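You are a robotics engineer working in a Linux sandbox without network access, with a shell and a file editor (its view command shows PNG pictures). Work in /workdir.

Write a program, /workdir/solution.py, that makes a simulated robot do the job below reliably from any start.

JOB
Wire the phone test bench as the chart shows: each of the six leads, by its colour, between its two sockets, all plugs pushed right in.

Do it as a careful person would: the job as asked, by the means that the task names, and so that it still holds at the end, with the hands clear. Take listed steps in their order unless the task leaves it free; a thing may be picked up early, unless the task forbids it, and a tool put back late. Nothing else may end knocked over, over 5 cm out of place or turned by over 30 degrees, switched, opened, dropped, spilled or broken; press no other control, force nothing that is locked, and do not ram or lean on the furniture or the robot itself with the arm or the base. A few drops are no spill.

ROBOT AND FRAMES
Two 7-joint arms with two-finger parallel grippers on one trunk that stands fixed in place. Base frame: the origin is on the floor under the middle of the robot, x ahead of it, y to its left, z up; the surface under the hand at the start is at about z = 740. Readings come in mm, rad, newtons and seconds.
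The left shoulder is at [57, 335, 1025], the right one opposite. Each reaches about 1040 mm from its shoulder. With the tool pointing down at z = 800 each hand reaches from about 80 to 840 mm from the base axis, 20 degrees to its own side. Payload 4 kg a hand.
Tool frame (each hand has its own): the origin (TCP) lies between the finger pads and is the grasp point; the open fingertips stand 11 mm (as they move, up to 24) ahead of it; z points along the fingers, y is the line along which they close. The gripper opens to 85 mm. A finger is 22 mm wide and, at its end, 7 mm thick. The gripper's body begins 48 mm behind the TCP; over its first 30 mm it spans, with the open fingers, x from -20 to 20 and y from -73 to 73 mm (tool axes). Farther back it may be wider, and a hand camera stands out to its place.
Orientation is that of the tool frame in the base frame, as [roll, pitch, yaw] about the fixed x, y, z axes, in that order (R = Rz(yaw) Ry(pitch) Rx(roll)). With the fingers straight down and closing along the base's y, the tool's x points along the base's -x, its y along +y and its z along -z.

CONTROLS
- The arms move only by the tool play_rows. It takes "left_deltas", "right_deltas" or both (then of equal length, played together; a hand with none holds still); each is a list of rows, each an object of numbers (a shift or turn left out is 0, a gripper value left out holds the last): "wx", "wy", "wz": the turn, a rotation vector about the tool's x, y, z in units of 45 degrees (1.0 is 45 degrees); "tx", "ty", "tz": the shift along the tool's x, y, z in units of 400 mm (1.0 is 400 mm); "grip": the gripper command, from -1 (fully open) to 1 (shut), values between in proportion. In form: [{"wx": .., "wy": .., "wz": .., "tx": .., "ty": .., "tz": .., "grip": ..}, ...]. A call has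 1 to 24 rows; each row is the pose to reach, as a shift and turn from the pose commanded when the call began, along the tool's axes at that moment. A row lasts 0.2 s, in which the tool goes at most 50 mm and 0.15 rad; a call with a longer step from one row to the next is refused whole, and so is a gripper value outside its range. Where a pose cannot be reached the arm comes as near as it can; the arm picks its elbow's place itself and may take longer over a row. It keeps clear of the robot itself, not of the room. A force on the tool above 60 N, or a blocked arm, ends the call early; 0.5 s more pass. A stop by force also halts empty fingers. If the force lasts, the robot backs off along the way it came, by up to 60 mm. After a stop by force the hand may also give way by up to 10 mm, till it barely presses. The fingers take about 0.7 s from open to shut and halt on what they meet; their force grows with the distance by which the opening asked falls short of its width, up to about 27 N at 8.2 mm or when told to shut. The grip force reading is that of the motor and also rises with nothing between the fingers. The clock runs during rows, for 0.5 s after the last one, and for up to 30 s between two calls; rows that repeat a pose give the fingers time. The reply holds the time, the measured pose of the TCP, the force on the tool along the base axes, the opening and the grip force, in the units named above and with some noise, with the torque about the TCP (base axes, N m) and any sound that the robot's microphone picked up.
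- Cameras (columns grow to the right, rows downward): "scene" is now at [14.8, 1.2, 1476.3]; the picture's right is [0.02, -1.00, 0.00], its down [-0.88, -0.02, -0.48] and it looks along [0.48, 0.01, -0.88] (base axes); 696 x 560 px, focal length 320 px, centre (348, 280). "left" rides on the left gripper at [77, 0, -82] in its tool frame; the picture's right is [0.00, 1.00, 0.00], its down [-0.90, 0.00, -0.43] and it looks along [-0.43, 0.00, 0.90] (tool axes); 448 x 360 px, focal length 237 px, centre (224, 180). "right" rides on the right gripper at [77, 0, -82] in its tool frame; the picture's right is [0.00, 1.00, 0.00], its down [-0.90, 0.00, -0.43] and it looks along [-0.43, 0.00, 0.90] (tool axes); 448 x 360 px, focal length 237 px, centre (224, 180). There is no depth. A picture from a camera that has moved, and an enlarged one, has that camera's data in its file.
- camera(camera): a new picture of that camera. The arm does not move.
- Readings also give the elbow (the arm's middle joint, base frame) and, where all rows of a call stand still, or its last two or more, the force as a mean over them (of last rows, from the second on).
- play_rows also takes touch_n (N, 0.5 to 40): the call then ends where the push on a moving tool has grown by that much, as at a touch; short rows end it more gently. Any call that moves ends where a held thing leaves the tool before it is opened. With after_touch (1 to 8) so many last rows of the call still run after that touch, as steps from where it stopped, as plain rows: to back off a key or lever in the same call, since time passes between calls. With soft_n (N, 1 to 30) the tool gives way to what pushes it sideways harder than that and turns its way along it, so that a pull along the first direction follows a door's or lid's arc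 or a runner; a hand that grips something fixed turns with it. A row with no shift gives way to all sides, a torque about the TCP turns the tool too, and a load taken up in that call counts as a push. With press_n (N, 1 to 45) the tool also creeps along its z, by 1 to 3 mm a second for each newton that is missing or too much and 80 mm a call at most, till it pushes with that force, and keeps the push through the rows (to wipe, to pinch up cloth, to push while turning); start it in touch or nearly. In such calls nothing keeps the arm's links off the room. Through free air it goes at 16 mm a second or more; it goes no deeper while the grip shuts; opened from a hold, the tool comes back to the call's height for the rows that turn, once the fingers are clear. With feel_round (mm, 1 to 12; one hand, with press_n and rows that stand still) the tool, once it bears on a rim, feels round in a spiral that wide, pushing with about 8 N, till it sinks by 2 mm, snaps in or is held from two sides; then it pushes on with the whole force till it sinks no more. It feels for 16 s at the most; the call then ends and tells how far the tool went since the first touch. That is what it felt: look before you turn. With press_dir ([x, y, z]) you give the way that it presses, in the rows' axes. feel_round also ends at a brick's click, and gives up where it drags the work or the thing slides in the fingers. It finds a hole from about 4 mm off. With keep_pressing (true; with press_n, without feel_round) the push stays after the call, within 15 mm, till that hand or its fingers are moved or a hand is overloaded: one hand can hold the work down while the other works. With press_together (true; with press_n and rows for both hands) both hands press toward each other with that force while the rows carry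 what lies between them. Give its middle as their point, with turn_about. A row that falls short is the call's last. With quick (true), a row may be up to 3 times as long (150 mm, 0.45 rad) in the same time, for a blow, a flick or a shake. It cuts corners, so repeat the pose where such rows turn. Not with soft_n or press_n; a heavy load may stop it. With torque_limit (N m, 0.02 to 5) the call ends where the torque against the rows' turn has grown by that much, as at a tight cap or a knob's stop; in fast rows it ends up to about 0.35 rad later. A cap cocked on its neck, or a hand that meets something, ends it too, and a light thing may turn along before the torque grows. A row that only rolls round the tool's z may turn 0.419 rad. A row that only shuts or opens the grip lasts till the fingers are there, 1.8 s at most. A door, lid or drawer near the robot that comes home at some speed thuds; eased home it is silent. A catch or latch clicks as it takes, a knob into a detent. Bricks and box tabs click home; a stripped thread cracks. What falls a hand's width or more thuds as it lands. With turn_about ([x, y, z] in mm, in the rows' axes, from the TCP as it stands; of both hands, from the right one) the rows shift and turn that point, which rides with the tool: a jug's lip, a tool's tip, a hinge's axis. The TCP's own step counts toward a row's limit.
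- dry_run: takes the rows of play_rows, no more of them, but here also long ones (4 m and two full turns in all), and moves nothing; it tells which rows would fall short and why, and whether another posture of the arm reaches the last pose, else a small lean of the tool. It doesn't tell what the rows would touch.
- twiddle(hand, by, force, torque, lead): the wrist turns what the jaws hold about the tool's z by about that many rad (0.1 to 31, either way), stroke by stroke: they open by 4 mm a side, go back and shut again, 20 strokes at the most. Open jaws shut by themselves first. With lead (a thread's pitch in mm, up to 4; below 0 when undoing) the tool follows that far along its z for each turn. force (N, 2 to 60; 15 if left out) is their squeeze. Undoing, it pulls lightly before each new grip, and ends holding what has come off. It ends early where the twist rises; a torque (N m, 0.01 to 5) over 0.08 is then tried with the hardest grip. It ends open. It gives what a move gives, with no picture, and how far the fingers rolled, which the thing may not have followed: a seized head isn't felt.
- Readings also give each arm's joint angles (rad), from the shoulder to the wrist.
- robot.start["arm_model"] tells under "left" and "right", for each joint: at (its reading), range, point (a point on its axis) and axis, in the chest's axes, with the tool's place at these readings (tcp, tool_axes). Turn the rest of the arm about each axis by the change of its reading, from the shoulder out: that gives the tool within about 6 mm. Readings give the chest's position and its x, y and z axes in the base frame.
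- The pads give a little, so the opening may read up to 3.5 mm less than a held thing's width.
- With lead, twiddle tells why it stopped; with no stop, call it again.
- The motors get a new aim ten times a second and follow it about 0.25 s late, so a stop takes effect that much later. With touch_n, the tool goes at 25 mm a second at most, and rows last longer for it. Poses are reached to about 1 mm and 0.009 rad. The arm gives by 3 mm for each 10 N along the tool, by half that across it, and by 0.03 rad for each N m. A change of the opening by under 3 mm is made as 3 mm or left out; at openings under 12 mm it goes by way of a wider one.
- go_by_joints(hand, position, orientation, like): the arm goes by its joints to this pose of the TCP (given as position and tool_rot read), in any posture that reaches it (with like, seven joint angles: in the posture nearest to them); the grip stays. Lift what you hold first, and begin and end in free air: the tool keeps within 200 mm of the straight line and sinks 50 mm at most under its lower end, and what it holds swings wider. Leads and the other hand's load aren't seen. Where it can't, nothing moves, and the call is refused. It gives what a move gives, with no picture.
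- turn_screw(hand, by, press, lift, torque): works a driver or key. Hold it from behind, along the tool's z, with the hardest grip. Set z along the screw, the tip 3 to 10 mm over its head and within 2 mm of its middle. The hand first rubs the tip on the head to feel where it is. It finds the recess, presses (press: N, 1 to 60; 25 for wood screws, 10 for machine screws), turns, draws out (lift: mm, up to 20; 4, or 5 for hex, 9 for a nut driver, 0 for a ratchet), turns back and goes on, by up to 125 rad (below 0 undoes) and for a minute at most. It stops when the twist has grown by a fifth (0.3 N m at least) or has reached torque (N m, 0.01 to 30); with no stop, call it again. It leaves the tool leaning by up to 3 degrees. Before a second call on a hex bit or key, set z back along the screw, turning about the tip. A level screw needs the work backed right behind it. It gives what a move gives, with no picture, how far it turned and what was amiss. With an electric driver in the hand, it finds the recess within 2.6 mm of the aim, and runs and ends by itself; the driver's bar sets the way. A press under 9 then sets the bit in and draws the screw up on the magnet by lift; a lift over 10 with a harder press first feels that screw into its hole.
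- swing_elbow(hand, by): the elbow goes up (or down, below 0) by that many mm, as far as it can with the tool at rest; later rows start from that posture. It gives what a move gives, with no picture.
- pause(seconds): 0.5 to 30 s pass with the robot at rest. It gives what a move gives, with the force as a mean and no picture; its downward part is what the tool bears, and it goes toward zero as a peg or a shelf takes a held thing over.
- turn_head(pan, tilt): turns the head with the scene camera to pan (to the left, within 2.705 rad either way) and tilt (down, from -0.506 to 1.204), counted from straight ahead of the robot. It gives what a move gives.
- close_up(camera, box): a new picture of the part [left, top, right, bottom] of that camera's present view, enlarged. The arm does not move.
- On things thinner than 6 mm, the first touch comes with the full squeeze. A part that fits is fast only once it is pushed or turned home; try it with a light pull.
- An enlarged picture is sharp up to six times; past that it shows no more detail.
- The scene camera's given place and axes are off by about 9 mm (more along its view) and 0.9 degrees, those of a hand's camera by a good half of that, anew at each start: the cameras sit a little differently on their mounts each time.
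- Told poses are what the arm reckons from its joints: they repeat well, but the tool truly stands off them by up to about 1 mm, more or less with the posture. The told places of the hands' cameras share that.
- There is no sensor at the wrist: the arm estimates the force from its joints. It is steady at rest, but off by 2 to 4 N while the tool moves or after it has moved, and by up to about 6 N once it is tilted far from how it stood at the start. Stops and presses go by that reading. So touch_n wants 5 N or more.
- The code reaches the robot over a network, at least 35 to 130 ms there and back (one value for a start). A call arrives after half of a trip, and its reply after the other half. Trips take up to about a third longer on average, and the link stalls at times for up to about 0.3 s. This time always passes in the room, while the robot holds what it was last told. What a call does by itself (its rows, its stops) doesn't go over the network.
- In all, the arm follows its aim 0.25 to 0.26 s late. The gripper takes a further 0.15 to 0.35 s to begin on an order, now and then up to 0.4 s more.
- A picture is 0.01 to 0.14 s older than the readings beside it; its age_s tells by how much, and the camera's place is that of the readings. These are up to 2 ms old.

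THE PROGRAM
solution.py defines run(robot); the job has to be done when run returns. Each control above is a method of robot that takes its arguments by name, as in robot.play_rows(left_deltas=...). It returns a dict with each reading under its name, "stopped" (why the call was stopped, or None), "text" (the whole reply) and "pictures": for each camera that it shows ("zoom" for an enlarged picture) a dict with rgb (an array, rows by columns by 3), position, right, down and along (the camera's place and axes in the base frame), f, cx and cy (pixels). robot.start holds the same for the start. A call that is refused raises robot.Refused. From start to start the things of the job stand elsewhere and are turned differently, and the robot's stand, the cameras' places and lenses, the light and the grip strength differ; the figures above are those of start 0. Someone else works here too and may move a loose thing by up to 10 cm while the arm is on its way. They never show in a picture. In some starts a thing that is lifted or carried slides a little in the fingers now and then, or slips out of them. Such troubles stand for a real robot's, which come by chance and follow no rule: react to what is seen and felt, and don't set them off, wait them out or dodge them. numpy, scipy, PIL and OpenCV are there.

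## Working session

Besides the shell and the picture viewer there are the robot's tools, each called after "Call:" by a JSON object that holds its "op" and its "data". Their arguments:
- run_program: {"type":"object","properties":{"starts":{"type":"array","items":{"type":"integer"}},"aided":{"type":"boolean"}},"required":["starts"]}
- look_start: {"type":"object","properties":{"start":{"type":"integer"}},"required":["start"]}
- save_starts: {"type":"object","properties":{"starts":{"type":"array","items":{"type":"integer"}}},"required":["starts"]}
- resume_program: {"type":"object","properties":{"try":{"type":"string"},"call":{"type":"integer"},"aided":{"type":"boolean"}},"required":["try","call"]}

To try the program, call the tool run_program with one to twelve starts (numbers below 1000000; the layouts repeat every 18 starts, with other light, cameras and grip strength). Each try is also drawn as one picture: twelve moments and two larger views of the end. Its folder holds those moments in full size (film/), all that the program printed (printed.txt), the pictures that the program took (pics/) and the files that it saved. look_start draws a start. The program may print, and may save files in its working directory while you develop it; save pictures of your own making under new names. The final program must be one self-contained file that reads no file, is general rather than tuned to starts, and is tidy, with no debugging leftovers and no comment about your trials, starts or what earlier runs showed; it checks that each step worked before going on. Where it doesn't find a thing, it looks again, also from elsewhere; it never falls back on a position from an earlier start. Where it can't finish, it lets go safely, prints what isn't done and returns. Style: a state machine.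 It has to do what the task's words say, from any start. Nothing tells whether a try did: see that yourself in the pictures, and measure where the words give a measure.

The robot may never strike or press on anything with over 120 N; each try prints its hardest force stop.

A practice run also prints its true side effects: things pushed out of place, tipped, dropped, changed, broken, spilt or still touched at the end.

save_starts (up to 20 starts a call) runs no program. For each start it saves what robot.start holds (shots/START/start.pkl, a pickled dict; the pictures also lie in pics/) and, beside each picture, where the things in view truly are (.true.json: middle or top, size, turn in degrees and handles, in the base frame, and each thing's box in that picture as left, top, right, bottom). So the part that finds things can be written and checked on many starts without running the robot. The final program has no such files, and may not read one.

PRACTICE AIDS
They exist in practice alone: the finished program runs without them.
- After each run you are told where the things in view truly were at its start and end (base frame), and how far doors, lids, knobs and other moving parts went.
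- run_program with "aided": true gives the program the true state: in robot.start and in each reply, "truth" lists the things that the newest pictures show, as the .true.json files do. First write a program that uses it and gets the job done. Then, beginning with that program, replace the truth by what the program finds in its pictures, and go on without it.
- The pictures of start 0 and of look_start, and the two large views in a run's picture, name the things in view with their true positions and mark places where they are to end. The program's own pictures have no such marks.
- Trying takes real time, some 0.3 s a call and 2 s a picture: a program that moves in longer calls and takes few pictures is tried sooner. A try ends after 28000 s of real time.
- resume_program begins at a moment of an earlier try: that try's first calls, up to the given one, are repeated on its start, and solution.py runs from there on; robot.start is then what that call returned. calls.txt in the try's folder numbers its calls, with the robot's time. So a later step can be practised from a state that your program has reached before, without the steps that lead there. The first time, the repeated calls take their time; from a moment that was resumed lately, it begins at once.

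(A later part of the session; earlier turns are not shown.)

View /tmp/m0.png

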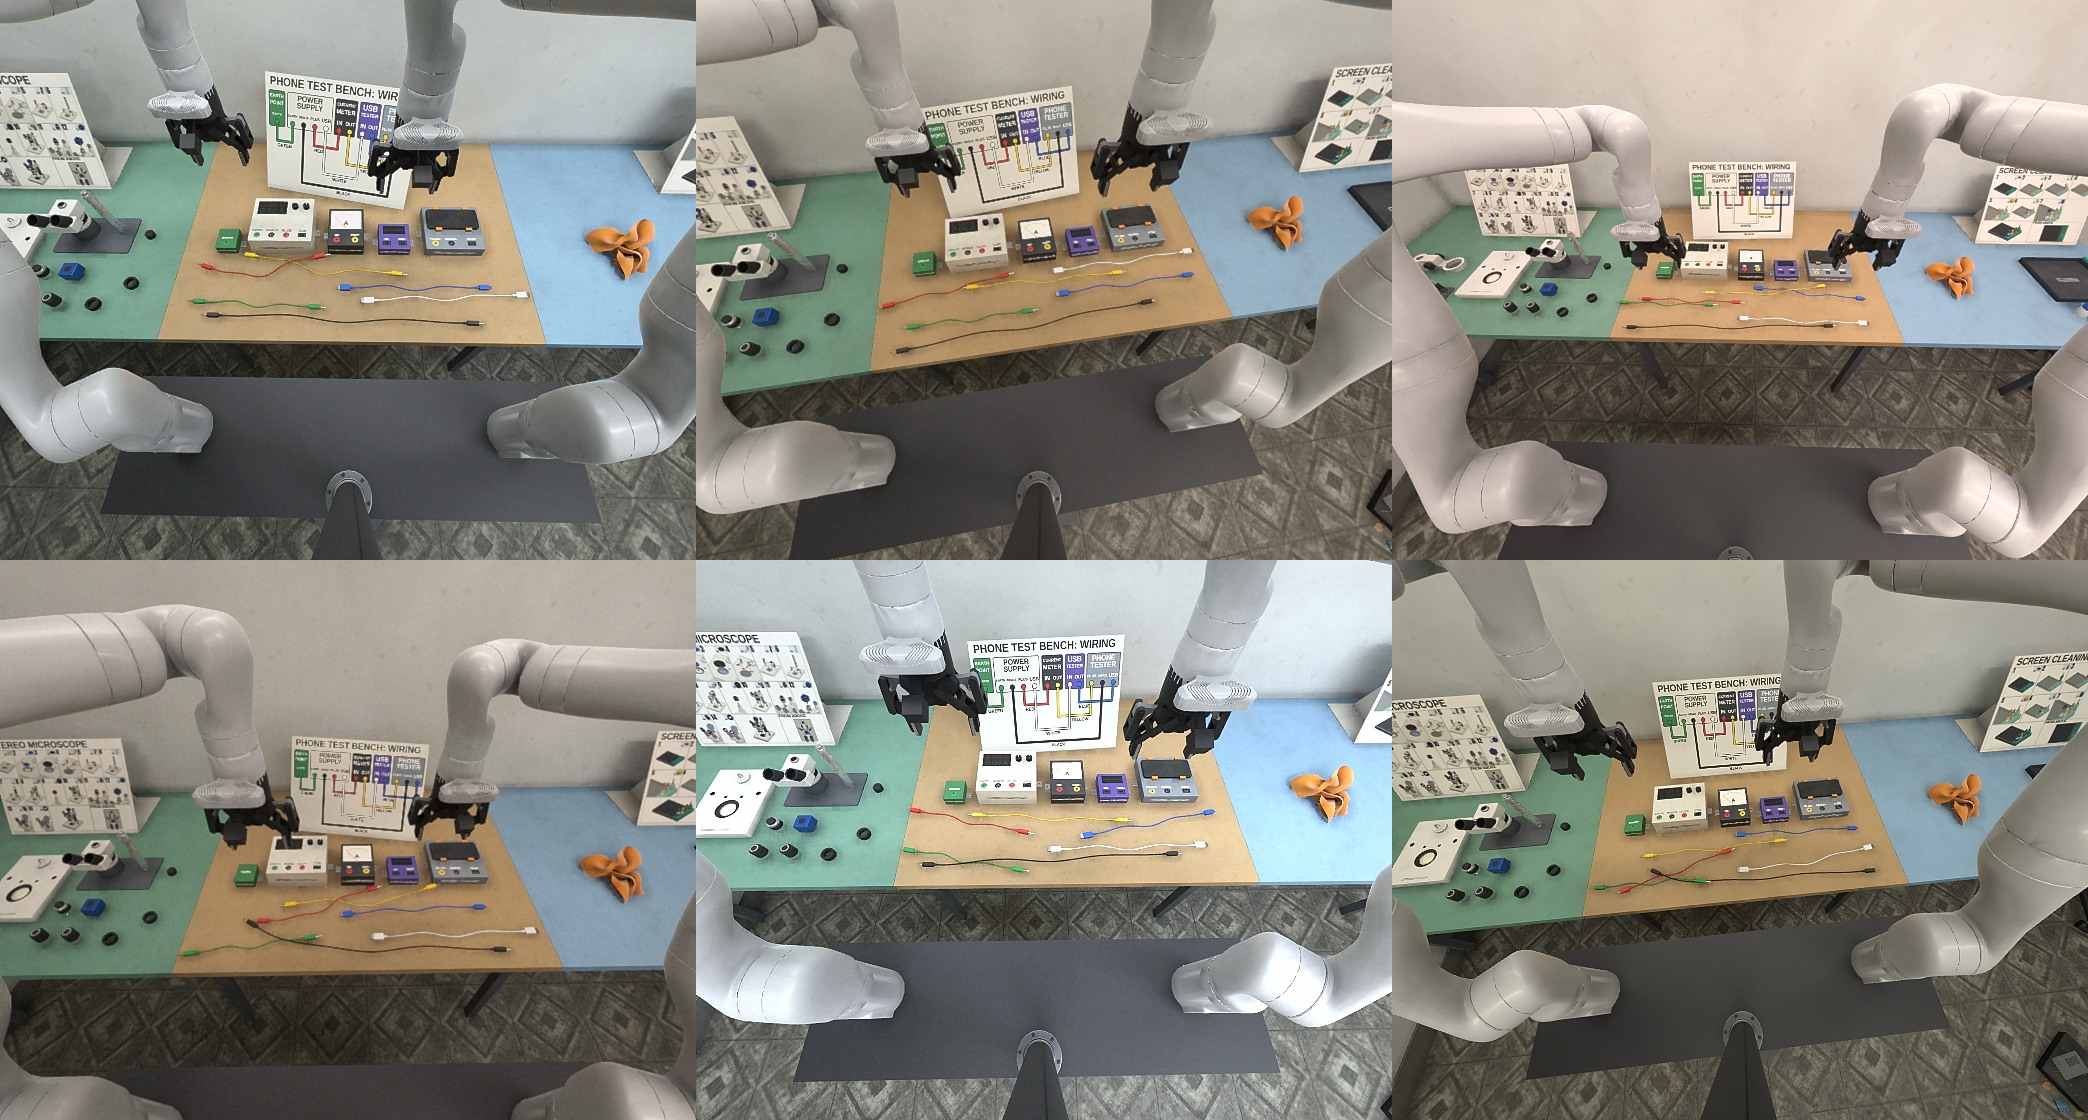

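View /tmp/m1.png

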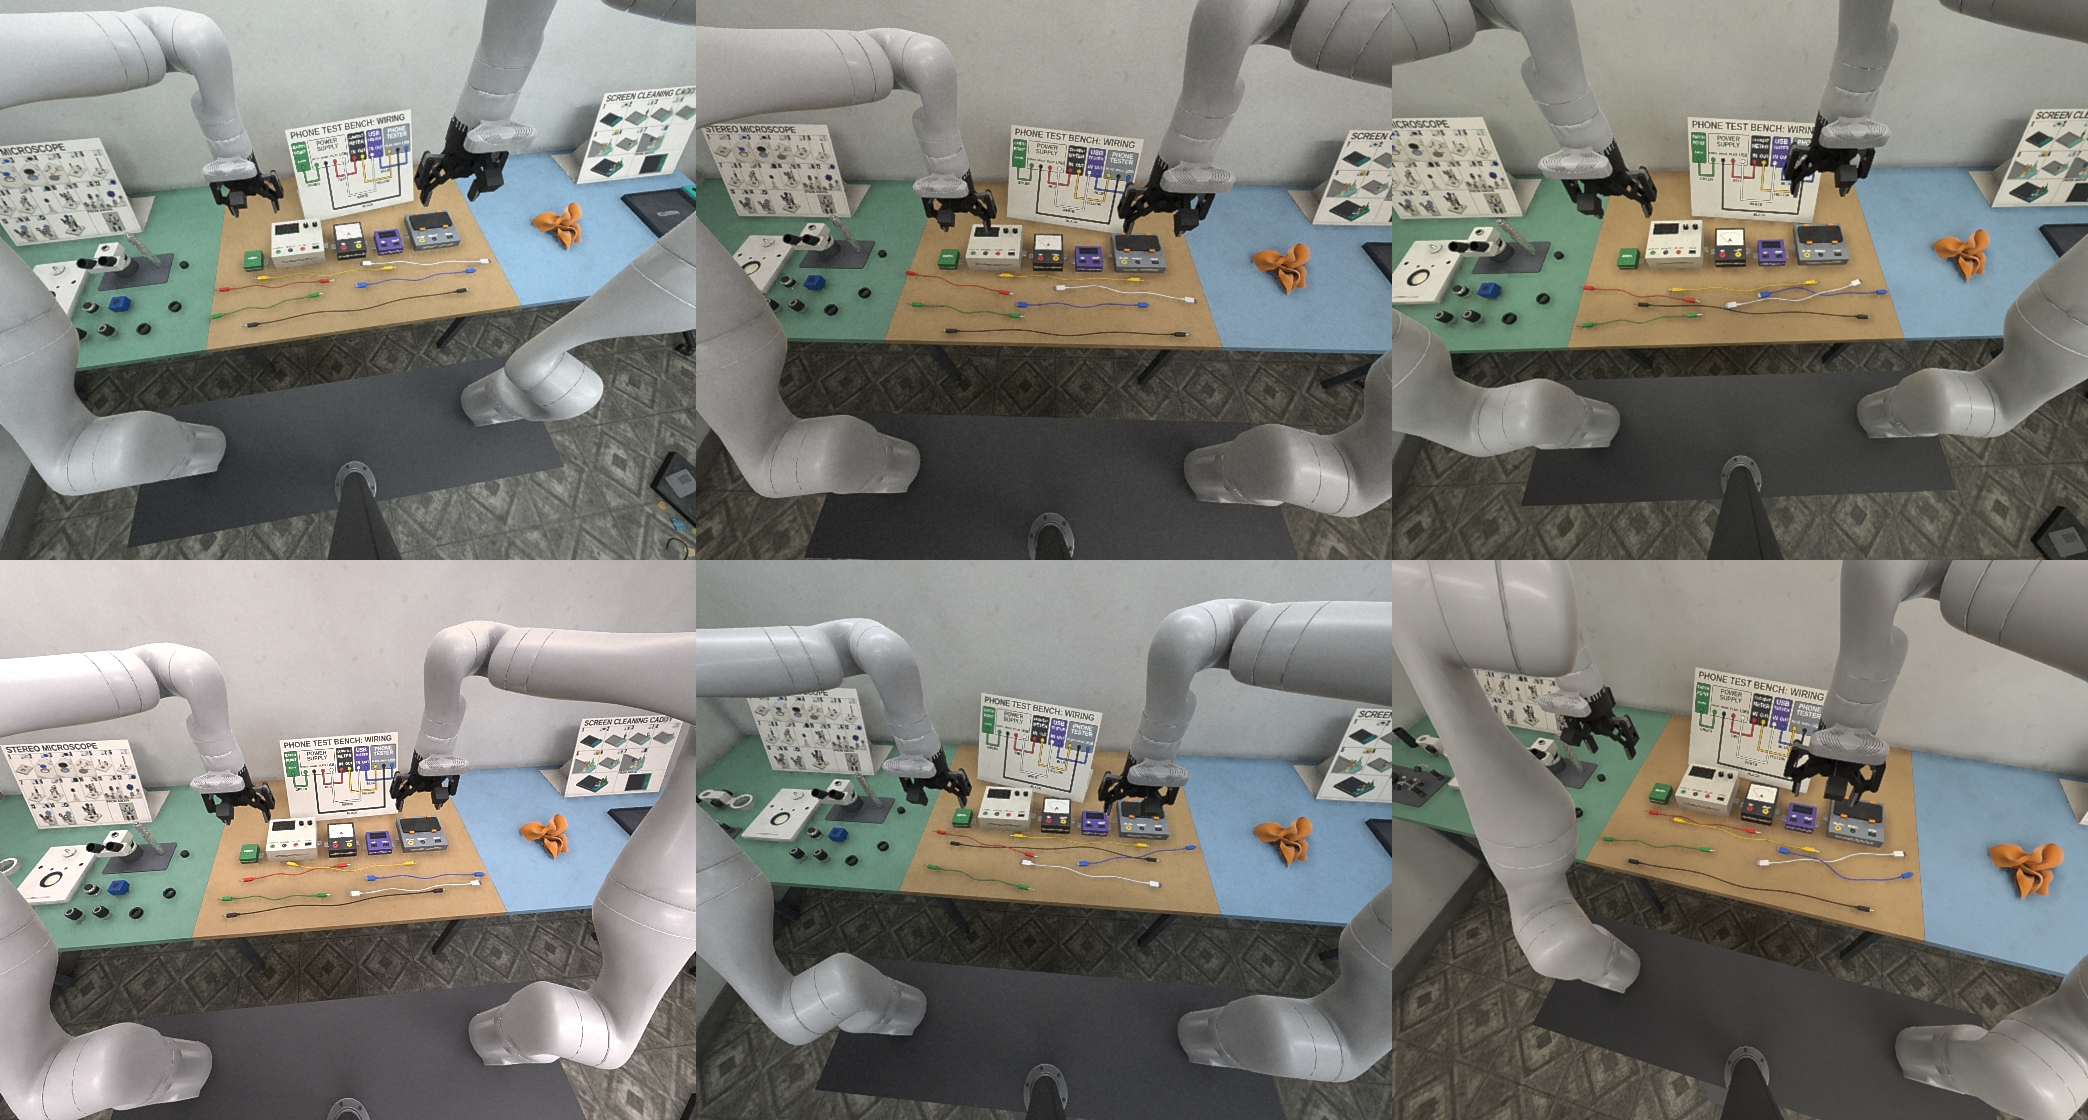

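View /tmp/m2.png

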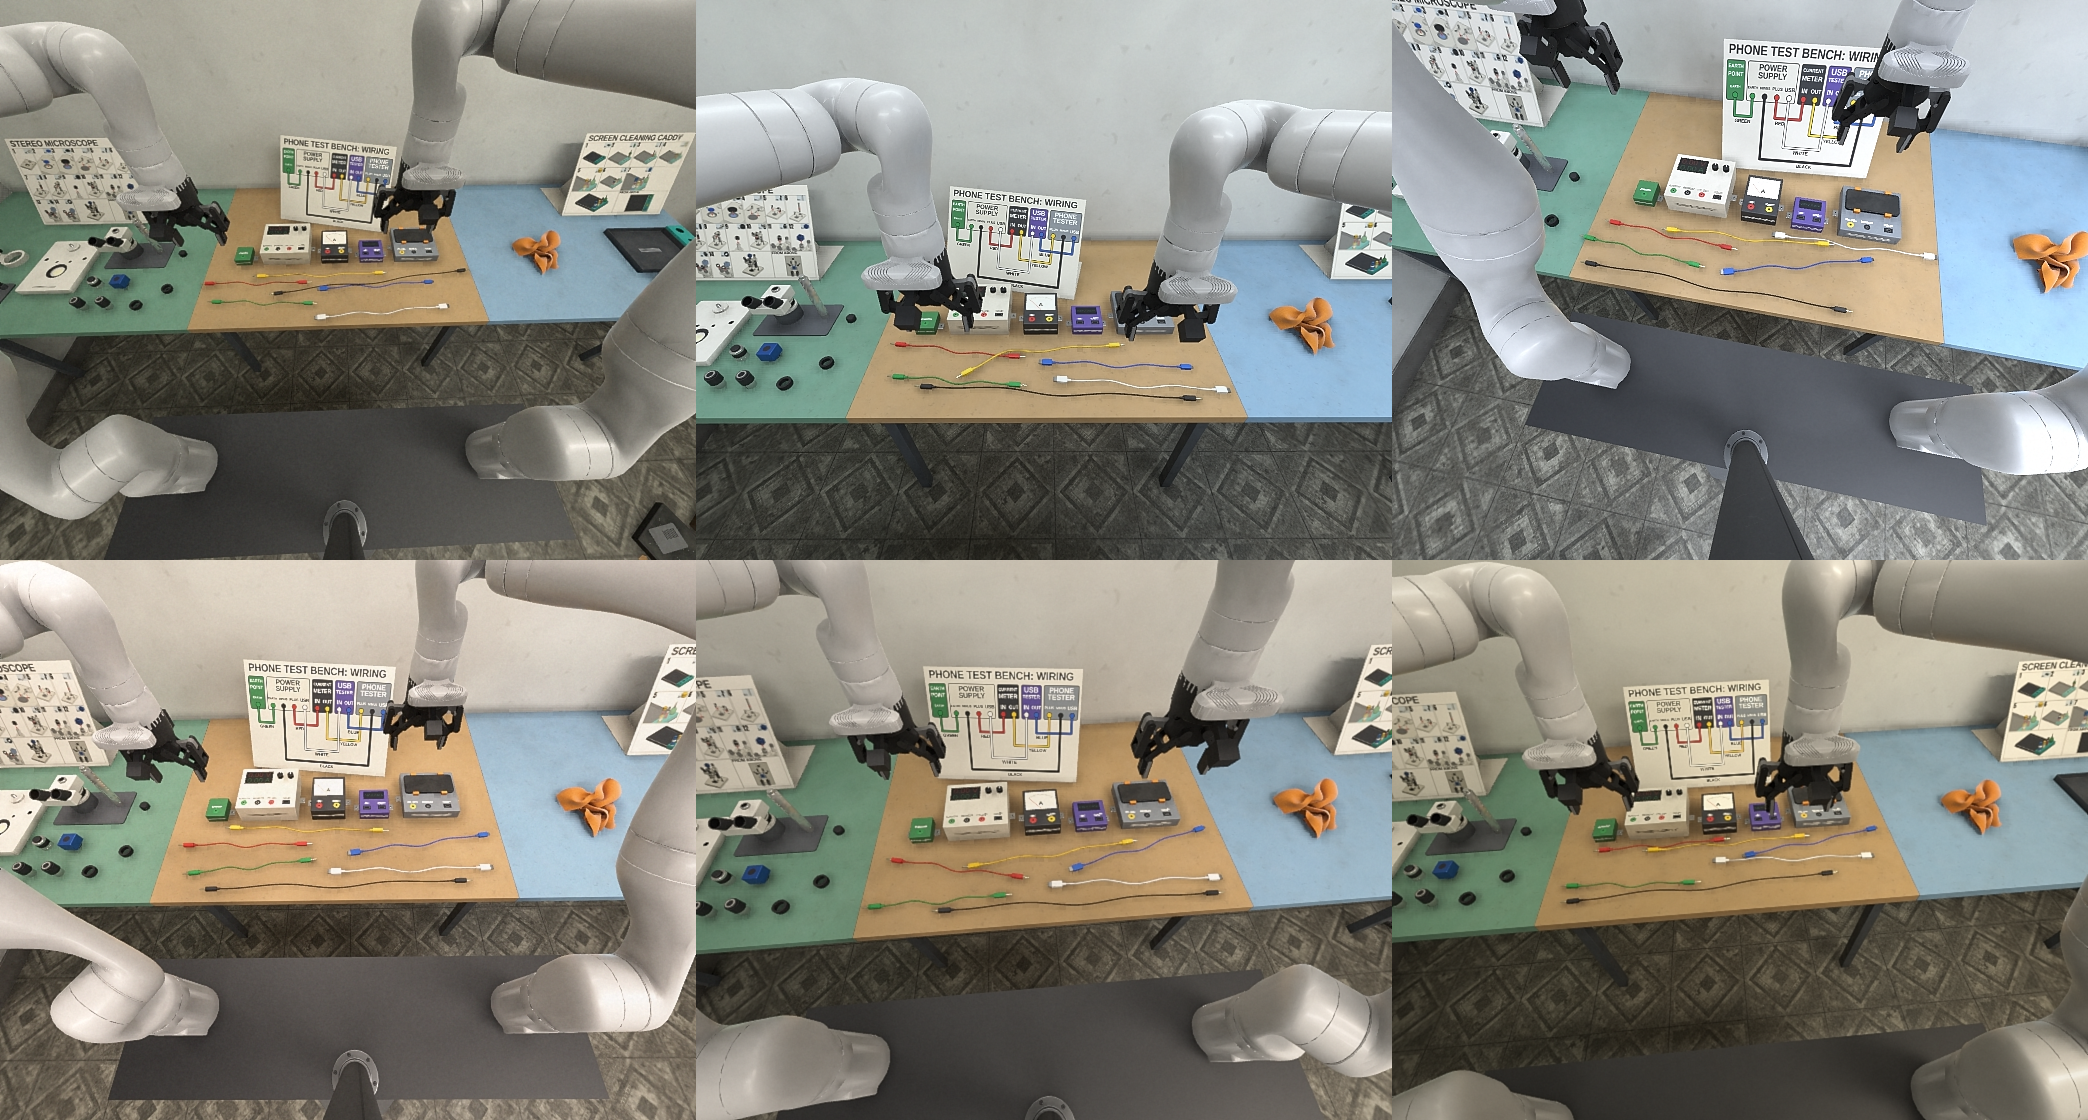

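```bash
cd /workdir; python3 -c "
import pickle, json, numpy as np
for i in range(18):
    s=pickle.load(open(f'shots/{i}/start.pkl','rb'))
    names={}
    for c in ['scene','left','right']:
        t=json.load(open(f'shots/{i}/pics/000_{c}.true.json'))['things']
        for x in t: names[(x['name'],tuple(x['centre']))]=x
    print(i,s['left_position'],s['left_tool_rot'],s['right_position'],s['right_tool_rot'],s['chest position'],s['head pan, tilt'],s['pictures']['scene']['f'],s['pictures']['left']['f'],s['pictures']['right']['f'])
    print('   ',' '.join(f\"{k[0].replace(' plug','')}({x['centre'][0]:.0f},{x['centre'][1]:.0f},{x['centre'][2]:.0f};{x['yaw']:.0f};{x['size'][0]:.0f})\" for k,x in names.items() if 'plug' in k[0]), [k[0] for k in names if 'plug' not in k[0] and 'lead' not in k[0]])
"
cat > solution.py <<'E'
import numpy as np, pickle
from PIL import Image
def run(robot):
    print([m for m in dir(robot) if not m.startswith('_')])
    print(robot.start.get('truth'))
    for cam,box in [('scene',[255,60,425,215]),('scene',[205,190,335,280]),('scene',[315,190,495,280]),('right',[50,140,180,240]),('right',[170,140,330,240]),('left',[70,70,230,200]),('left',[220,60,320,140]),('left',[280,20,350,70]),('right',[40,65,100,105]),('right',[235,40,325,100])]:
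        r=robot.close_up(camera=cam,box=box)
        p=r['pictures']['zoom']
        print(cam,box,{k:(v if k!='rgb' else v.shape) for k,v in p.items()})
    print(r['text'])
E
```

```text
0 [540.0, 265.5, 1018.6] [-3.14, 0.002, -3.14] [448.9, -100.3, 1037.7] [3.141, 0.0, -3.14] [-0.1, -0.2, 1024.6] [0.017, 1.075] 319.5 237.2 237.2
    black(310,341,745;-1;11) black(297,-298,745;179;11) green(346,384,745;-2;11) green(335,85,745;178;11) white(355,-45,744;3;16) white(374,-428,744;-177;16) red(448,386,745;-19;11) red(484,82,746;-166;11) blue(390,15,744;1;16) blue(394,-338,744;-179;13) []
1 [524.7, 140.3, 1022.0] [-3.139, 0.001, -3.141] [397.8, -230.7, 1096.3] [3.141, 0.002, -3.141] [-0.0, -0.1, 1024.9] [-0.171, 1.051] 307.5 237.2 237.2
    black(286,288,745;3;11) black(322,-350,745;-177;11) green(344,266,745;0;11) green(344,-33,745;180;11) white(454,-131,744;1;16) white(463,-515,744;-179;16) red(414,332,745;8;11) red(461,17,745;-172;11) blue(381,-133,744;1;16) blue(386,-485,744;-179;13) []
2 [502.7, 206.0, 1011.0] [3.141, 0.002, -3.142] [473.8, -266.0, 1051.3] [-3.141, 0.0, -3.141] [0.1, 0.1, 1024.7] [0.028, 0.85] 272.7 237.2 237.2
    black(483,352,745;2;11) black(502,-287,745;-178;11) green(580,404,745;-1;11) green(577,106,745;179;11) white(524,-11,744;-1;16) white(514,-395,744;179;16) red(597,331,745;-1;11) red(590,13,745;179;11) blue(654,-65,744;-3;16) blue(616,-413,744;174;13) []
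3 [435.3, 148.2, 1085.0] [3.142, 0.0, 3.141] [505.4, -199.7, 1031.3] [-3.142, 0.002, -3.142] [-0.0, -0.0, 1024.9] [-0.019, 0.801] 326.4 237.2 237.2
    black(474,247,745;-32;11) black(392,-377,745;178;11) green(394,382,745;7;11) green(432,86,745;-173;11) white(431,-82,744;2;16) white(441,-466,744;-179;16) red(481,220,745;-1;11) red(579,-79,745;-162;11) blue(498,-5,744;4;16) blue(514,-357,744;-180;13) []
4 [435.4, 149.0, 1113.6] [3.14, 0.002, -3.141] [407.1, -213.7, 1085.1] [3.141, 0.002, -3.141] [0.1, -0.0, 1024.7] [-0.031, 1.075] 312.5 237.2 237.2
    black(354,284,745;-2;11) black(378,-355,745;-178;11) green(396,341,745;-11;11) green(337,48,745;170;11) white(394,-46,744;1;16) white(403,-430,744;-179;16) red(521,346,745;-13;11) red(447,36,745;167;11) blue(436,-135,744;12;16) blue(507,-480,744;-168;13) []
5 [408.7, 211.3, 1105.7] [3.14, 0.0, 3.142] [434.5, -151.1, 1077.5] [-3.142, -0.001, -3.141] [-0.1, -0.1, 1024.7] [-0.086, 1.033] 270.6 237.2 237.2
    black(360,217,746;-30;11) black(296,-414,745;179;11) green(326,375,745;-1;11) green(313,78,749;168;11) white(338,-45,744;-2;16) white(371,-427,744;-172;16) red(309,302,746;17;11) red(405,-3,745;-163;11) blue(460,-49,744;-2;16) blue(445,-402,744;178;13) []
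6 [522.1, 150.1, 1015.8] [3.142, 0.0, -3.142] [388.7, -246.8, 1116.3] [-3.142, 0.004, 3.14] [-0.1, 0.1, 1024.5] [-0.14, 1.004] 270.5 237.2 237.2
    black(352,237,745;2;11) black(371,-402,745;-178;11) green(395,343,745;5;11) green(423,45,745;-175;11) white(514,-130,744;-7;16) white(466,-511,744;173;16) red(484,329,745;-3;11) red(469,10,745;177;11) blue(437,-99,744;0;16) blue(437,-452,744;-180;13) []
7 [504.6, 200.6, 1021.0] [-3.141, 0.0, -3.142] [423.3, -179.4, 1101.5] [-3.141, 0.0, -3.141] [0.1, 0.1, 1024.7] [0.031, 0.951] 293.1 237.2 237.2
    black(377,284,745;0;11) black(381,-355,745;-180;11) green(459,402,745;-6;11) green(428,105,745;174;11) white(527,-24,744;5;16) white(492,-405,744;169;16) red(573,454,745;-12;11) red(506,142,745;168;11) blue(465,89,744;1;16) blue(473,-264,744;-179;13) []
8 [406.9, 214.6, 1084.7] [-3.142, 0.0, -3.14] [430.0, -163.4, 1108.4] [3.14, 0.001, -3.142] [-0.2, -0.0, 1024.8] [-0.04, 1.033] 279.8 237.2 237.2
    black(368,275,745;-5;11) black(312,-361,745;175;11) green(309,421,745;4;11) green(331,122,745;-176;11) white(360,13,744;7;16) white(423,-364,744;-159;16) red(428,446,745;-9;11) red(378,132,745;171;11) blue(392,-85,744;13;16) blue(391,-432,744;-177;13) []
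9 [507.4, 195.1, 1037.1] [3.141, 0.0, -3.14] [498.5, -216.8, 1055.5] [-3.141, 0.002, -3.142] [0.1, 0.2, 1024.9] [-0.087, 0.864] 268.6 237.2 237.2
    black(405,311,745;3;11) black(434,-328,745;-177;11) green(461,336,745;-2;11) green(448,37,745;178;11) white(445,-64,744;1;16) white(450,-448,744;-179;16) red(525,282,745;6;11) red(556,-36,745;-175;11) blue(497,-121,744;-2;16) blue(482,-474,744;178;13) []
10 [465.4, 280.4, 1009.3] [3.141, 0.0, 3.142] [436.6, -142.1, 1045.7] [-3.141, 0.0, -3.136] [0.2, -0.0, 1024.7] [0.07, 0.944] 278.8 237.2 237.2
    black(524,342,745;-5;11) black(510,-294,746;177;11) green(432,388,745;-9;11) green(385,93,745;171;11) white(469,97,744;-6;16) white(425,-285,744;174;16) red(565,400,745;-10;11) red(499,88,746;166;11) blue(480,-78,744;9;16) blue(566,-421,744;-166;13) []
11 [451.2, 435.7, 1034.4] [-3.141, 0.0, -3.14] [374.7, -30.2, 1099.1] [-3.14, -0.002, 3.142] [0.1, 0.0, 1024.9] [0.241, 0.993] 303.2 237.2 237.2
    black(327,424,745;1;11) black(343,-215,745;-179;11) green(378,529,745;7;11) green(414,232,745;-173;11) white(411,62,744;18;16) white(531,-301,744;-165;16) red(503,438,745;1;11) red(508,119,745;-179;11) blue(465,16,744;-4;16) blue(468,-321,744;-151;13) []
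12 [453.7, 298.5, 1054.4] [3.14, -0.002, 3.142] [436.7, -144.0, 1098.9] [3.141, 0.002, -3.141] [-0.2, 0.0, 1024.8] [-0.049, 0.93] 266.8 237.2 237.2
    black(518,204,745;8;11) black(595,-430,745;-173;11) green(491,396,745;-3;11) green(477,97,745;177;11) white(426,58,744;4;16) white(452,-326,744;-176;16) red(564,439,745;-1;11) red(560,120,745;179;11) blue(533,53,744;3;16) blue(549,-299,744;-177;13) []
13 [425.5, 173.4, 1088.0] [3.141, 0.0, 3.14] [422.5, -181.9, 1066.7] [3.141, 0.002, -3.141] [-0.0, 0.1, 1024.6] [0.012, 0.719] 357.9 237.2 237.2
    black(526,296,745;-3;11) black(494,-342,745;177;11) green(554,372,745;-4;11) green(531,74,745;176;11) white(546,-38,744;-4;16) white(516,-421,744;176;16) red(655,397,745;-6;11) red(616,80,745;177;11) blue(598,-2,744;-2;16) blue(582,-354,744;178;13) []
14 [493.4, 387.5, 1092.9] [3.14, 0.002, -3.142] [446.8, -109.1, 1092.0] [3.141, 0.0, 3.141] [-0.1, -0.1, 1024.8] [0.195, 1.145] 314.1 237.2 237.2
    black(291,467,745;-1;11) black(284,-172,745;179;11) green(363,499,745;-5;11) green(337,201,745;175;11) white(463,1,744;2;16) white(471,-383,744;-179;16) red(422,449,745;-4;11) red(402,131,745;176;11) blue(334,115,744;16;16) blue(431,-225,744;-164;13) []
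15 [468.1, 350.1, 1010.9] [3.141, 0.002, -3.14] [525.2, -139.3, 1033.9] [3.141, 0.003, -3.138] [0.0, 0.2, 1024.8] [-0.009, 1.005] 321.2 237.2 237.2
    black(331,362,745;1;11) black(345,-277,745;-179;11) green(377,417,745;6;11) green(410,120,745;-174;11) white(376,42,744;1;16) white(382,-342,744;-179;16) red(462,452,745;0;11) red(460,133,745;180;11) blue(432,-9,744;8;16) blue(481,-358,744;-172;13) []
16 [501.1, 210.5, 1036.5] [-3.141, 0.0, -3.14] [398.4, -229.9, 1106.7] [3.141, 0.002, -3.14] [0.2, -0.0, 1024.9] [-0.073, 0.995] 328.3 237.2 237.2
    black(346,213,745;-1;11) black(339,-426,745;179;11) green(368,377,745;1;11) green(374,78,745;-179;11) white(392,-57,744;-2;16) white(379,-441,744;178;16) red(491,345,745;-13;11) red(420,34,745;167;11) blue(435,-113,744;15;16) blue(524,-454,744;-165;13) []
17 [499.0, 215.4, 1056.3] [-3.14, 0.0, -3.14] [443.1, -123.0, 1079.0] [-3.141, 0.0, -3.14] [0.1, 0.0, 1024.7] [-0.08, 0.881] 356.3 237.2 237.2
    black(505,385,745;2;11) black(531,-254,745;-178;11) green(550,396,745;-3;11) green(534,97,745;177;11) white(596,18,744;-3;16) white(576,-365,744;177;16) red(660,335,745;1;11) red(667,16,745;-179;11) blue(607,-60,746;12;16) blue(668,-408,744;-169;13) []
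```

Call:
{"op": "run_program", "data": {"starts": [0], "aided": true}}

```text
start 0: the program ran to its end; ended at 1 s after 10 calls; force stops 0; side effects: none; picture: runs/002_start0/film.png
truly, at the start (base frame, mm): black lead middle [305.0, 22.0, 742.0]; black plug middle [310.0, 341.0, 745.0], turned -1.0 degrees; black plug middle [297.0, -298.0, 745.0], turned 179.0 degrees; green lead middle [342.0, 235.0, 743.0]; green plug middle [346.0, 384.0, 745.0], turned -2.0 degrees; green plug middle [335.0, 85.0, 745.0], turned 178.0 degrees; white lead middle [366.0, -236.0, 742.0]; white plug middle [355.0, -45.0, 744.0], turned 3.0 degrees; white plug middle [374.0, -428.0, 744.0], turned -177.0 degrees; red lead middle [442.0, 233.0, 744.0]; red plug middle [448.0, 386.0, 745.0], turned -19.0 degrees; red plug middle [484.0, 82.0, 746.0], turned -166.0 degrees; blue lead middle [393.0, -162.0, 742.0]; blue plug middle [390.0, 15.0, 744.0], turned 1.0 degrees; blue plug middle [394.0, -338.0, 744.0], turned -179.0 degrees; yellow lead middle [450.0, 78.0, 742.0]
truly, at the end (base frame, mm): black lead middle [305.0, 22.0, 742.0]; black plug middle [310.0, 341.0, 745.0], turned -1.0 degrees; black plug middle [297.0, -298.0, 745.0], turned 179.0 degrees; green lead middle [342.0, 235.0, 743.0]; green plug middle [346.0, 384.0, 745.0], turned -2.0 degrees; green plug middle [335.0, 85.0, 745.0], turned 178.0 degrees; white lead middle [366.0, -236.0, 742.0]; white plug middle [355.0, -45.0, 744.0], turned 3.0 degrees; white plug middle [374.0, -428.0, 744.0], turned -177.0 degrees; red lead middle [442.0, 233.0, 744.0]; red plug middle [448.0, 386.0, 745.0], turned -19.0 degrees; red plug middle [484.0, 82.0, 746.0], turned -166.0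 degrees; blue lead middle [393.0, -162.0, 742.0]; blue plug middle [390.0, 15.0, 744.0], turned 1.0 degrees; blue plug middle [394.0, -338.0, 744.0], turned -179.0 degrees; yellow lead middle [450.0, 78.0, 742.0]
 0.4753,  0.0081, -0.8798]), 'f': 1710.6, 'cx': 765.6, 'cy': 520.9, 'age_s': 0.127, 'rgb': (560, 696, 3)}
scene [315, 190, 495, 280] {'position': array([1.4800e+01, 1.2000e+00, 1.4763e+03]), 'right': array([ 0.0169, -0.9999,  0.    ]), 'down': array([-0.8797, -0.0149, -0.4754]), 'along': array([ 0.4753,  0.008 , -0.8798]), 'f': 1235.4, 'cx': 127.6, 'cy': 454.0, 'age_s': 0.131, 'rgb': (560, 696, 3)}
right [50, 140, 180, 240] {'position': array([ 372.4, -102.2, 1118.6]), 'right': array([-6.e-04,  1.e+00,  3.e-04]), 'down': array([9.026e-01, 5.000e-04, 4.304e-01]), 'along': array([ 4.304e-01,  5.000e-04, -9.026e-01]), 'f': 817.4, 'cx': 599.6, 'cy': 145.5, 'age_s': 0.12, 'rgb': (360, 448, 3)}
right [170, 140, 330, 240] {'position': array([ 372.4, -102.2, 1118.6]), 'right': array([-6.e-04,  1.e+00,  3.e-04]), 'down': array([9.026e-01, 5.000e-04, 4.305e-01]), 'along': array([ 4.305e-01,  5.000e-04, -9.026e-01]), 'f': 664.1, 'cx': 151.2, 'cy': 152.0, 'age_s': 0.114, 'rgb': (360, 448, 3)}
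left [70, 70, 230, 200] {'position': array([ 463. ,  265.8, 1099.4]), 'right': array([-9.e-04,  1.e+00, -5.e-04]), 'down': array([0.9019, 0.001 , 0.432 ]), 'along': array([ 4.320e-01, -1.000e-04, -9.019e-01]), 'f': 656.8, 'cx': 428.9, 'cy': 304.6, 'age_s': 0.109, 'rgb': (360, 448, 3)}
left [220, 60, 320, 140] {'position': array([ 463. ,  265.9, 1099.4]), 'right': array([-9.e-04,  1.e+00, -4.e-04]), 'down': array([0.9019, 0.001 , 0.432 ]), 'along': array([ 4.320e-01, -1.000e-04, -9.019e-01]), 'f': 1062.6, 'cx': 17.9, 'cy': 538.4, 'age_s': 0.135, 'rgb': (360, 448, 3)}
left [280, 20, 350, 70] {'position': array([ 463. ,  265.9, 1099.4]), 'right': array([-9.e-04,  1.e+00, -4.e-04]), 'down': array([0.9019, 0.001 , 0.432 ]), 'along': array([ 4.320e-01, -1.000e-04, -9.019e-01]), 'f': 1518.0, 'cx': -358.4, 'cy': 1044.0, 'age_s': 0.139, 'rgb': (360, 448, 3)}
right [40, 65, 100, 105] {'position': array([ 372.4, -102.1, 1118.7]), 'right': array([-5.e-04,  1.e+00,  4.e-04]), 'down': array([9.026e-01, 4.000e-04, 4.306e-01]), 'along': array([ 4.306e-01,  6.000e-04, -9.026e-01]), 'f': 1771.0, 'cx': 1373.9, 'cy': 889.3, 'age_s': 0.107, 'rgb': (360, 448, 3)}
right [235, 40, 325, 100] {'position': array([ 372.4, -102.1, 1118.7]), 'right': array([-5.e-04,  1.e+00,  4.e-04]), 'down': array([9.026e-01, 4.000e-04, 4.306e-01]), 'along': array([ 4.306e-01,  6.000e-04, -9.026e-01]), 'f': 1180.7, 'cx': -54.8, 'cy': 727.6, 'age_s': 0.134, 'rgb': (360, 448, 3)}
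4.98 times; it has an f, cx and cy of its own
```

```bash
cd /workdir; ls -R runs | head -60; head -c 1500 runs/002_start0/printed.txt; cat runs/002_start0/calls.txt; python3 -c "
from PIL import Image
import glob
fs=sorted(glob.glob('runs/002_start0/pics/*zoom*.png'))
print(fs)
ims=[Image.open(f) for f in fs]
M=Image.new('RGB',(696*3,560))
for i in range(3): M.paste(ims[i],(i*696,0))
M.save('/tmp/a.png')
M=Image.new('RGB',(448*4,720))
for i,im in enumerate(ims[3:]): M.paste(im.rotate(180),((i%4)*448,(i//4)*360))
M.save('/tmp/b.png')
"
```

```text
runs:
002_start0

runs/002_start0:
calls.txt
film
film.png
pics
printed.txt
solution.py

runs/002_start0/film:
00_0s.png
01_0s.png
02_0s.png
03_0s.png
04_0s.png
05_0s.png
06_1s.png
07_1s.png
08_1s.png
09_1s.png
10_1s.png
11_1s.png

runs/002_start0/pics:
000_left.json
000_left.png
000_right.json
000_right.png
000_scene.json
000_scene.png
001_zoom.json
001_zoom.png
002_zoom.json
002_zoom.png
003_zoom.json
003_zoom.png
004_zoom.json
004_zoom.png
005_zoom.json
005_zoom.png
006_zoom.json
006_zoom.png
007_zoom.json
007_zoom.png
008_zoom.json
008_zoom.png
009_zoom.json
009_zoom.png
010_zoom.json
010_zoom.png
['Refused', 'start']
[{'name': 'black lead', 'centre': [305.0, 22.0, 742.0], 'corners': [[309.0, 316.0, 745.0], [297.0, -273.0, 745.0], [297.0, -273.0, 745.0], [309.0, 316.0, 745.0]], 'top_z': 745.0}, {'name': 'black plug', 'centre': [310.0, 341.0, 745.0], 'size': [11.0, 11.0, 53.0], 'yaw': -1.0, 'tilt': 90, 'foot_top_z': [740.0, 751.0]}, {'name': 'black plug', 'centre': [297.0, -298.0, 745.0], 'size': [11.0, 11.0, 53.0], 'yaw': 179.0, 'tilt': 90, 'foot_top_z': [740.0, 751.0]}, {'name': 'green lead', 'centre': [342.0, 235.0, 743.0], 'corners': [[336.0, 110.0, 745.0], [336.0, 110.0, 745.0], [345.0, 359.0, 745.0], [345.0, 359.0, 745.0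]], 'top_z': 745.0}, {'name': 'green plug', 'centre': [346.0, 384.0, 745.0], 'size': [11.0, 11.0, 53.0], 'yaw': -2.0, 'tilt': 90, 'foot_top_z': [740.0, 751.0]}, {'name': 'green plug', 'centre': [335.0, 85.0, 745.0], 'size': [11.0, 11.0, 53.0], 'yaw': 178.0, 'tilt': 90, 'foot_top_z': [740.0, 751.0]}, {'name': 'white lead', 'centre': [366.0, -236.0, 742.0], 'corners': [[356.0, -65.0, 744.0], [373.0, -408.0, 744.0], [373.0, -408.0, 744.0], [356.0, -65.0, 744.0]], 'top_z': 744.0}, {'name': 'white plug', 'centre': [355.0, -45.0, 744.0], 'size': [16.0, 9.0, 44.0], 'yaw': 3.0, 'tilt': 90, 'foot_top_z': [740.0, 749.0]}, {'name': 'white plug', 'centre': [374.0, -428.0, 744.0], 'size': [16.0, 9.0, 44.0], 'yaw': -177.0, 'tilt': 90, 'foot_top_z': [740.0, 749.0]}, {'name': 'red lead', 'centre': [442.0, 233.0, 744.0], 'corners': [[440.0, 363.0, 745.0], [478.0, 11 0.1 s close_up
2 0.1 s close_up
3 0.2 s close_up
4 0.4 s close_up
5 0.5 s close_up
6 0.6 s close_up
7 0.6 s close_up
8 0.7 s close_up
9 0.8 s close_up
10 0.8 s close_up
['runs/002_start0/pics/001_zoom.png', 'runs/002_start0/pics/002_zoom.png', 'runs/002_start0/pics/003_zoom.png', 'runs/002_start0/pics/004_zoom.png', 'runs/002_start0/pics/005_zoom.png', 'runs/002_start0/pics/006_zoom.png', 'runs/002_start0/pics/007_zoom.png', 'runs/002_start0/pics/008_zoom.png', 'runs/002_start0/pics/009_zoom.png', 'runs/002_start0/pics/010_zoom.png']
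```

View /tmp/a.png

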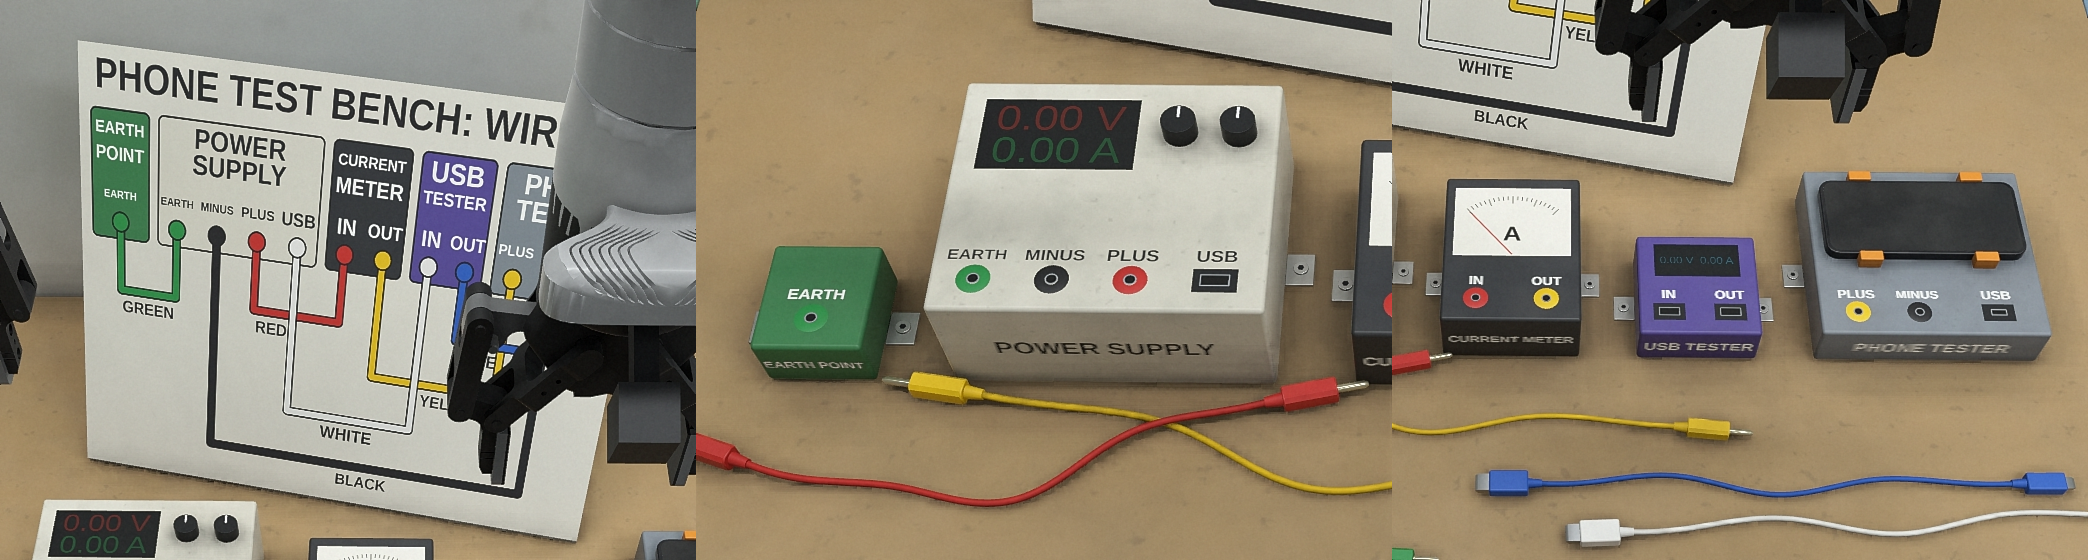

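View /tmp/b.png

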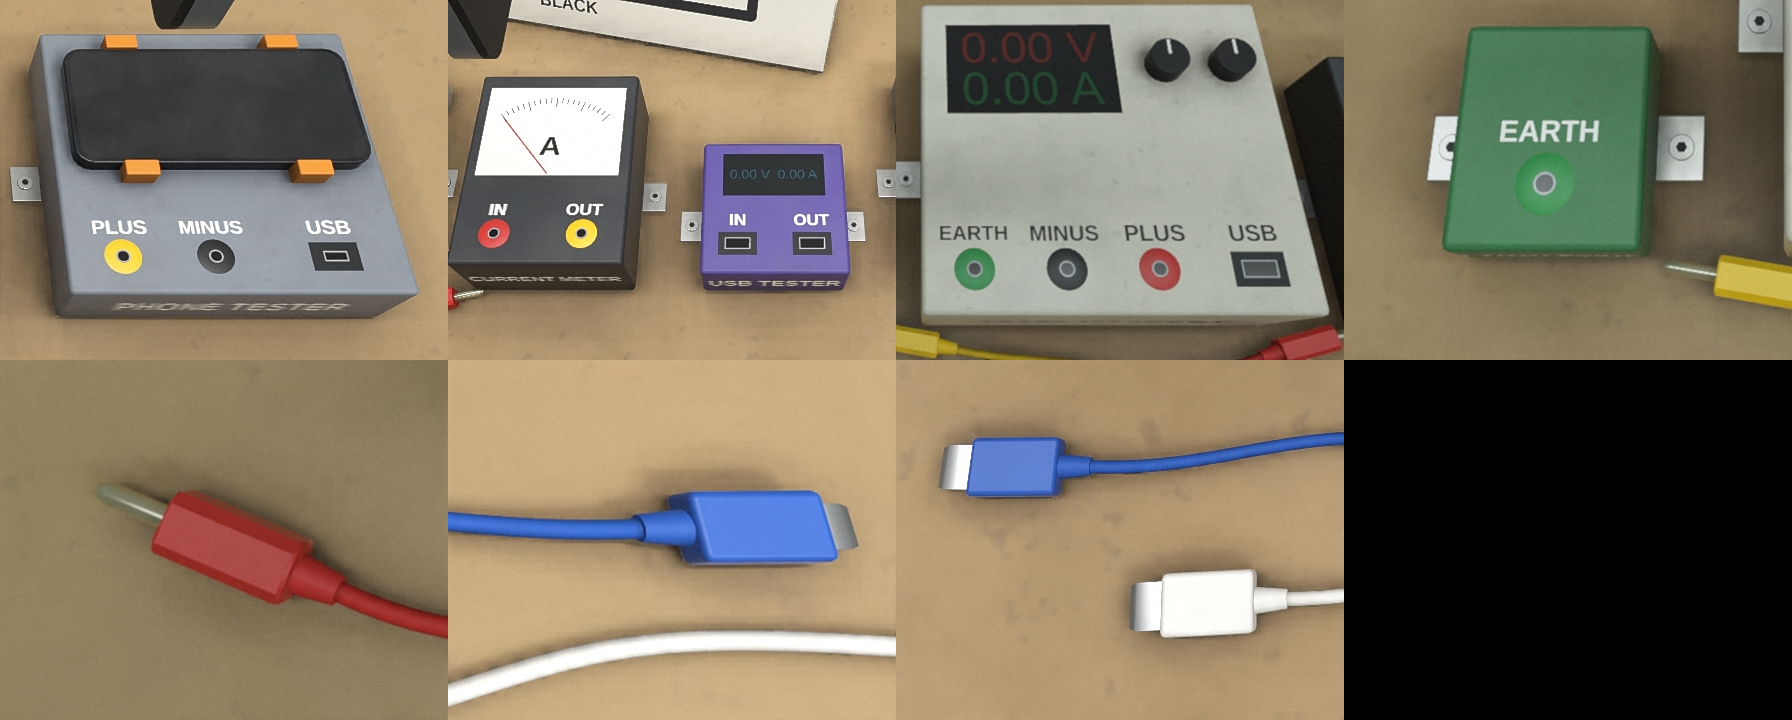

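```bash
mkdir -p /workdir/dev && cd /workdir/dev && cat > lib0.py <<'E'
import numpy as np, pickle, time
from scipy.spatial.transform import Rotation as Rot
np.set_printoptions(precision=2,suppress=True,linewidth=200)
def unit(v):
    v=np.asarray(v,float); return v/np.linalg.norm(v)
def frame(z,x):
    z=unit(z); x=np.asarray(x,float); x=unit(x-z*(x@z)); return np.column_stack([x,np.cross(z,x),z])
def Rz(d): return Rot.from_euler('z',d,degrees=True).as_matrix()
def Ry(d): return Rot.from_euler('y',d,degrees=True).as_matrix()
def Rx(d): return Rot.from_euler('x',d,degrees=True).as_matrix()
DOWN=frame([0,0,-1],[-1,0,0])
class Bot:
    def __init__(s,robot):
        s.r=robot; s.last=robot.start; s.log=[]; s.t0=time.time()
    def pose(s,h):
        return np.array(s.last[h+'_position'],float),Rot.from_euler('xyz',s.last[h+'_tool_rot']).as_matrix()
    def call(s,name,**k):
        r=getattr(s.r,name)(**k)
        if 'left_position' in r: s.last=r
        s.log.append((name,k,{a:b for a,b in r.items()},{a:b for a,b in s.last.items() if a!='pictures'}))
        return r
    def rows(s,h,p,R,step=40,turn=0.13,grip=None,p0=None,R0=None,hold=0):
        if p0 is None: p0,R0=s.pose(h)
        d=R0.T@(np.asarray(p,float)-p0); w=Rot.from_matrix(R0.T@R).as_rotvec()
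        n=int(max(1,np.ceil(np.linalg.norm(d)/step),np.ceil(np.linalg.norm(w)/turn)))
        out=[]
        for i in list(range(1,n+1))+[n]*hold:
            f=i/n; row=dict(zip(['tx','ty','tz','wx','wy','wz'],map(float,np.r_[d*f/400,w*f/(np.pi/4)])))
            if grip is not None: row['grip']=grip
            out.append(row)
        return out
    def move(s,h,p,R,step=40,turn=0.13,grip=None,hold=0,**k):
        while True:
            rows=s.rows(h,p,R,step,turn,grip,hold=hold)
            r=s.call('play_rows',**{h+'_deltas':rows[:24]},**k)
            if len(rows)<=24 or r['stopped']: break
        q,Q=s.pose(h)
        print(f"move {h} t={r['clock']:.1f} real={time.time()-s.t0:.0f} err={q-p} {np.degrees(Rot.from_matrix(Q@R.T).as_rotvec())} F={r[h+'_wrist_force']} gap={r[h+'_finger_gap']} q={r[h+'_joint angles']} stop={r['stopped']} pics={list(r.get('pictures',{}))}")
        return r
    def grip(s,h,g,n=1):
        r=s.call('play_rows',**{h+'_deltas':[{'grip':g}]*n})
        print(f"grip {h} {g} t={r['clock']:.1f} gap={r[h+'_finger_gap']} f={r[h+'_finger_force']} F={r[h+'_wrist_force']} pos={r[h+'_position']} stop={r['stopped']}")
        return r
    def pic(s,c): return s.call('camera',camera=c)['pictures'][c]
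    def zoom(s,c,box): return s.call('close_up',camera=c,box=[float(b) for b in box])['pictures']['zoom']
    def cam(s,c):
        if c=='scene':
            p=s.r.start['pictures']['scene'] if not hasattr(s,'sc') else s.sc
            return np.array(p['position']),np.column_stack([p['right'],p['down'],p['along']]),p['f'],348,280
        p,R=s.pose(c)
        return p+R@[77,0,-82],R@np.column_stack([[0,1,0],unit([-.902,0,-.431]),unit([-.431,0,.902])]),237.2,224,180
    def look(s,c,X,size):
        p,R,f,cx,cy=s.cam(c); v=R.T@(np.asarray(X,float)-p); u=f*v[:2]/v[2]+[cx,cy]; w=f*size/v[2]/2; h=w*cy/cx
        w=min(w,cx);h=min(h,cy)
        u=np.clip(u,[w,h],[2*cx-w,2*cy-h])
        return s.zoom(c,[u[0]-w,u[1]-h,u[0]+w,u[1]+h])
    def save(s): pickle.dump(s.log,open('log.pkl','wb'))
E
cat > e1.py <<'E'
def run(robot):
    b=Bot(robot)
    try:
        r=b.move('right',[450,-250,950],DOWN); print(r['text'])
        b.move('left',[520,230,900],DOWN); b.pic('left'); b.look('left',[520,180,800],170)
        b.move('left',[560,200,880],Ry(25)@DOWN); b.pic('left'); b.look('left',[520,130,800],40); b.look('left',[520,170,800],40)
        b.move('left',[480,200,860],Ry(-35)@DOWN); b.pic('left')
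        b.move('right',[520,-100,880],DOWN); b.pic('right')
        b.move('right',[520,-200,880],DOWN); b.pic('right')
        b.move('left',[450,150,900],Ry(-45)@DOWN,grip=0.75)
        b.move('right',[400,-150,900],Rz(90)@Ry(-65)@DOWN); b.pic('right'); b.look('right',[450,150,900],80)
        b.look('scene',[430,150,900],300)
        b.move('left',[450,100,900],DOWN); b.pic('right'); b.look('right',[450,100,900],120)
        b.move('left',[450,100,900],Rz(-90)@DOWN); b.pic('right'); b.look('right',[450,100,900],120);b.pic('left')
        for g in [1,0.8,0.6,0.4,0,-0.5,-1]:
            b.grip('left',g); b.look('right',[450,100,900],160)
    finally: b.save()
E
cat lib0.py e1.py > ../solution.py
```

```text
(no output)
```

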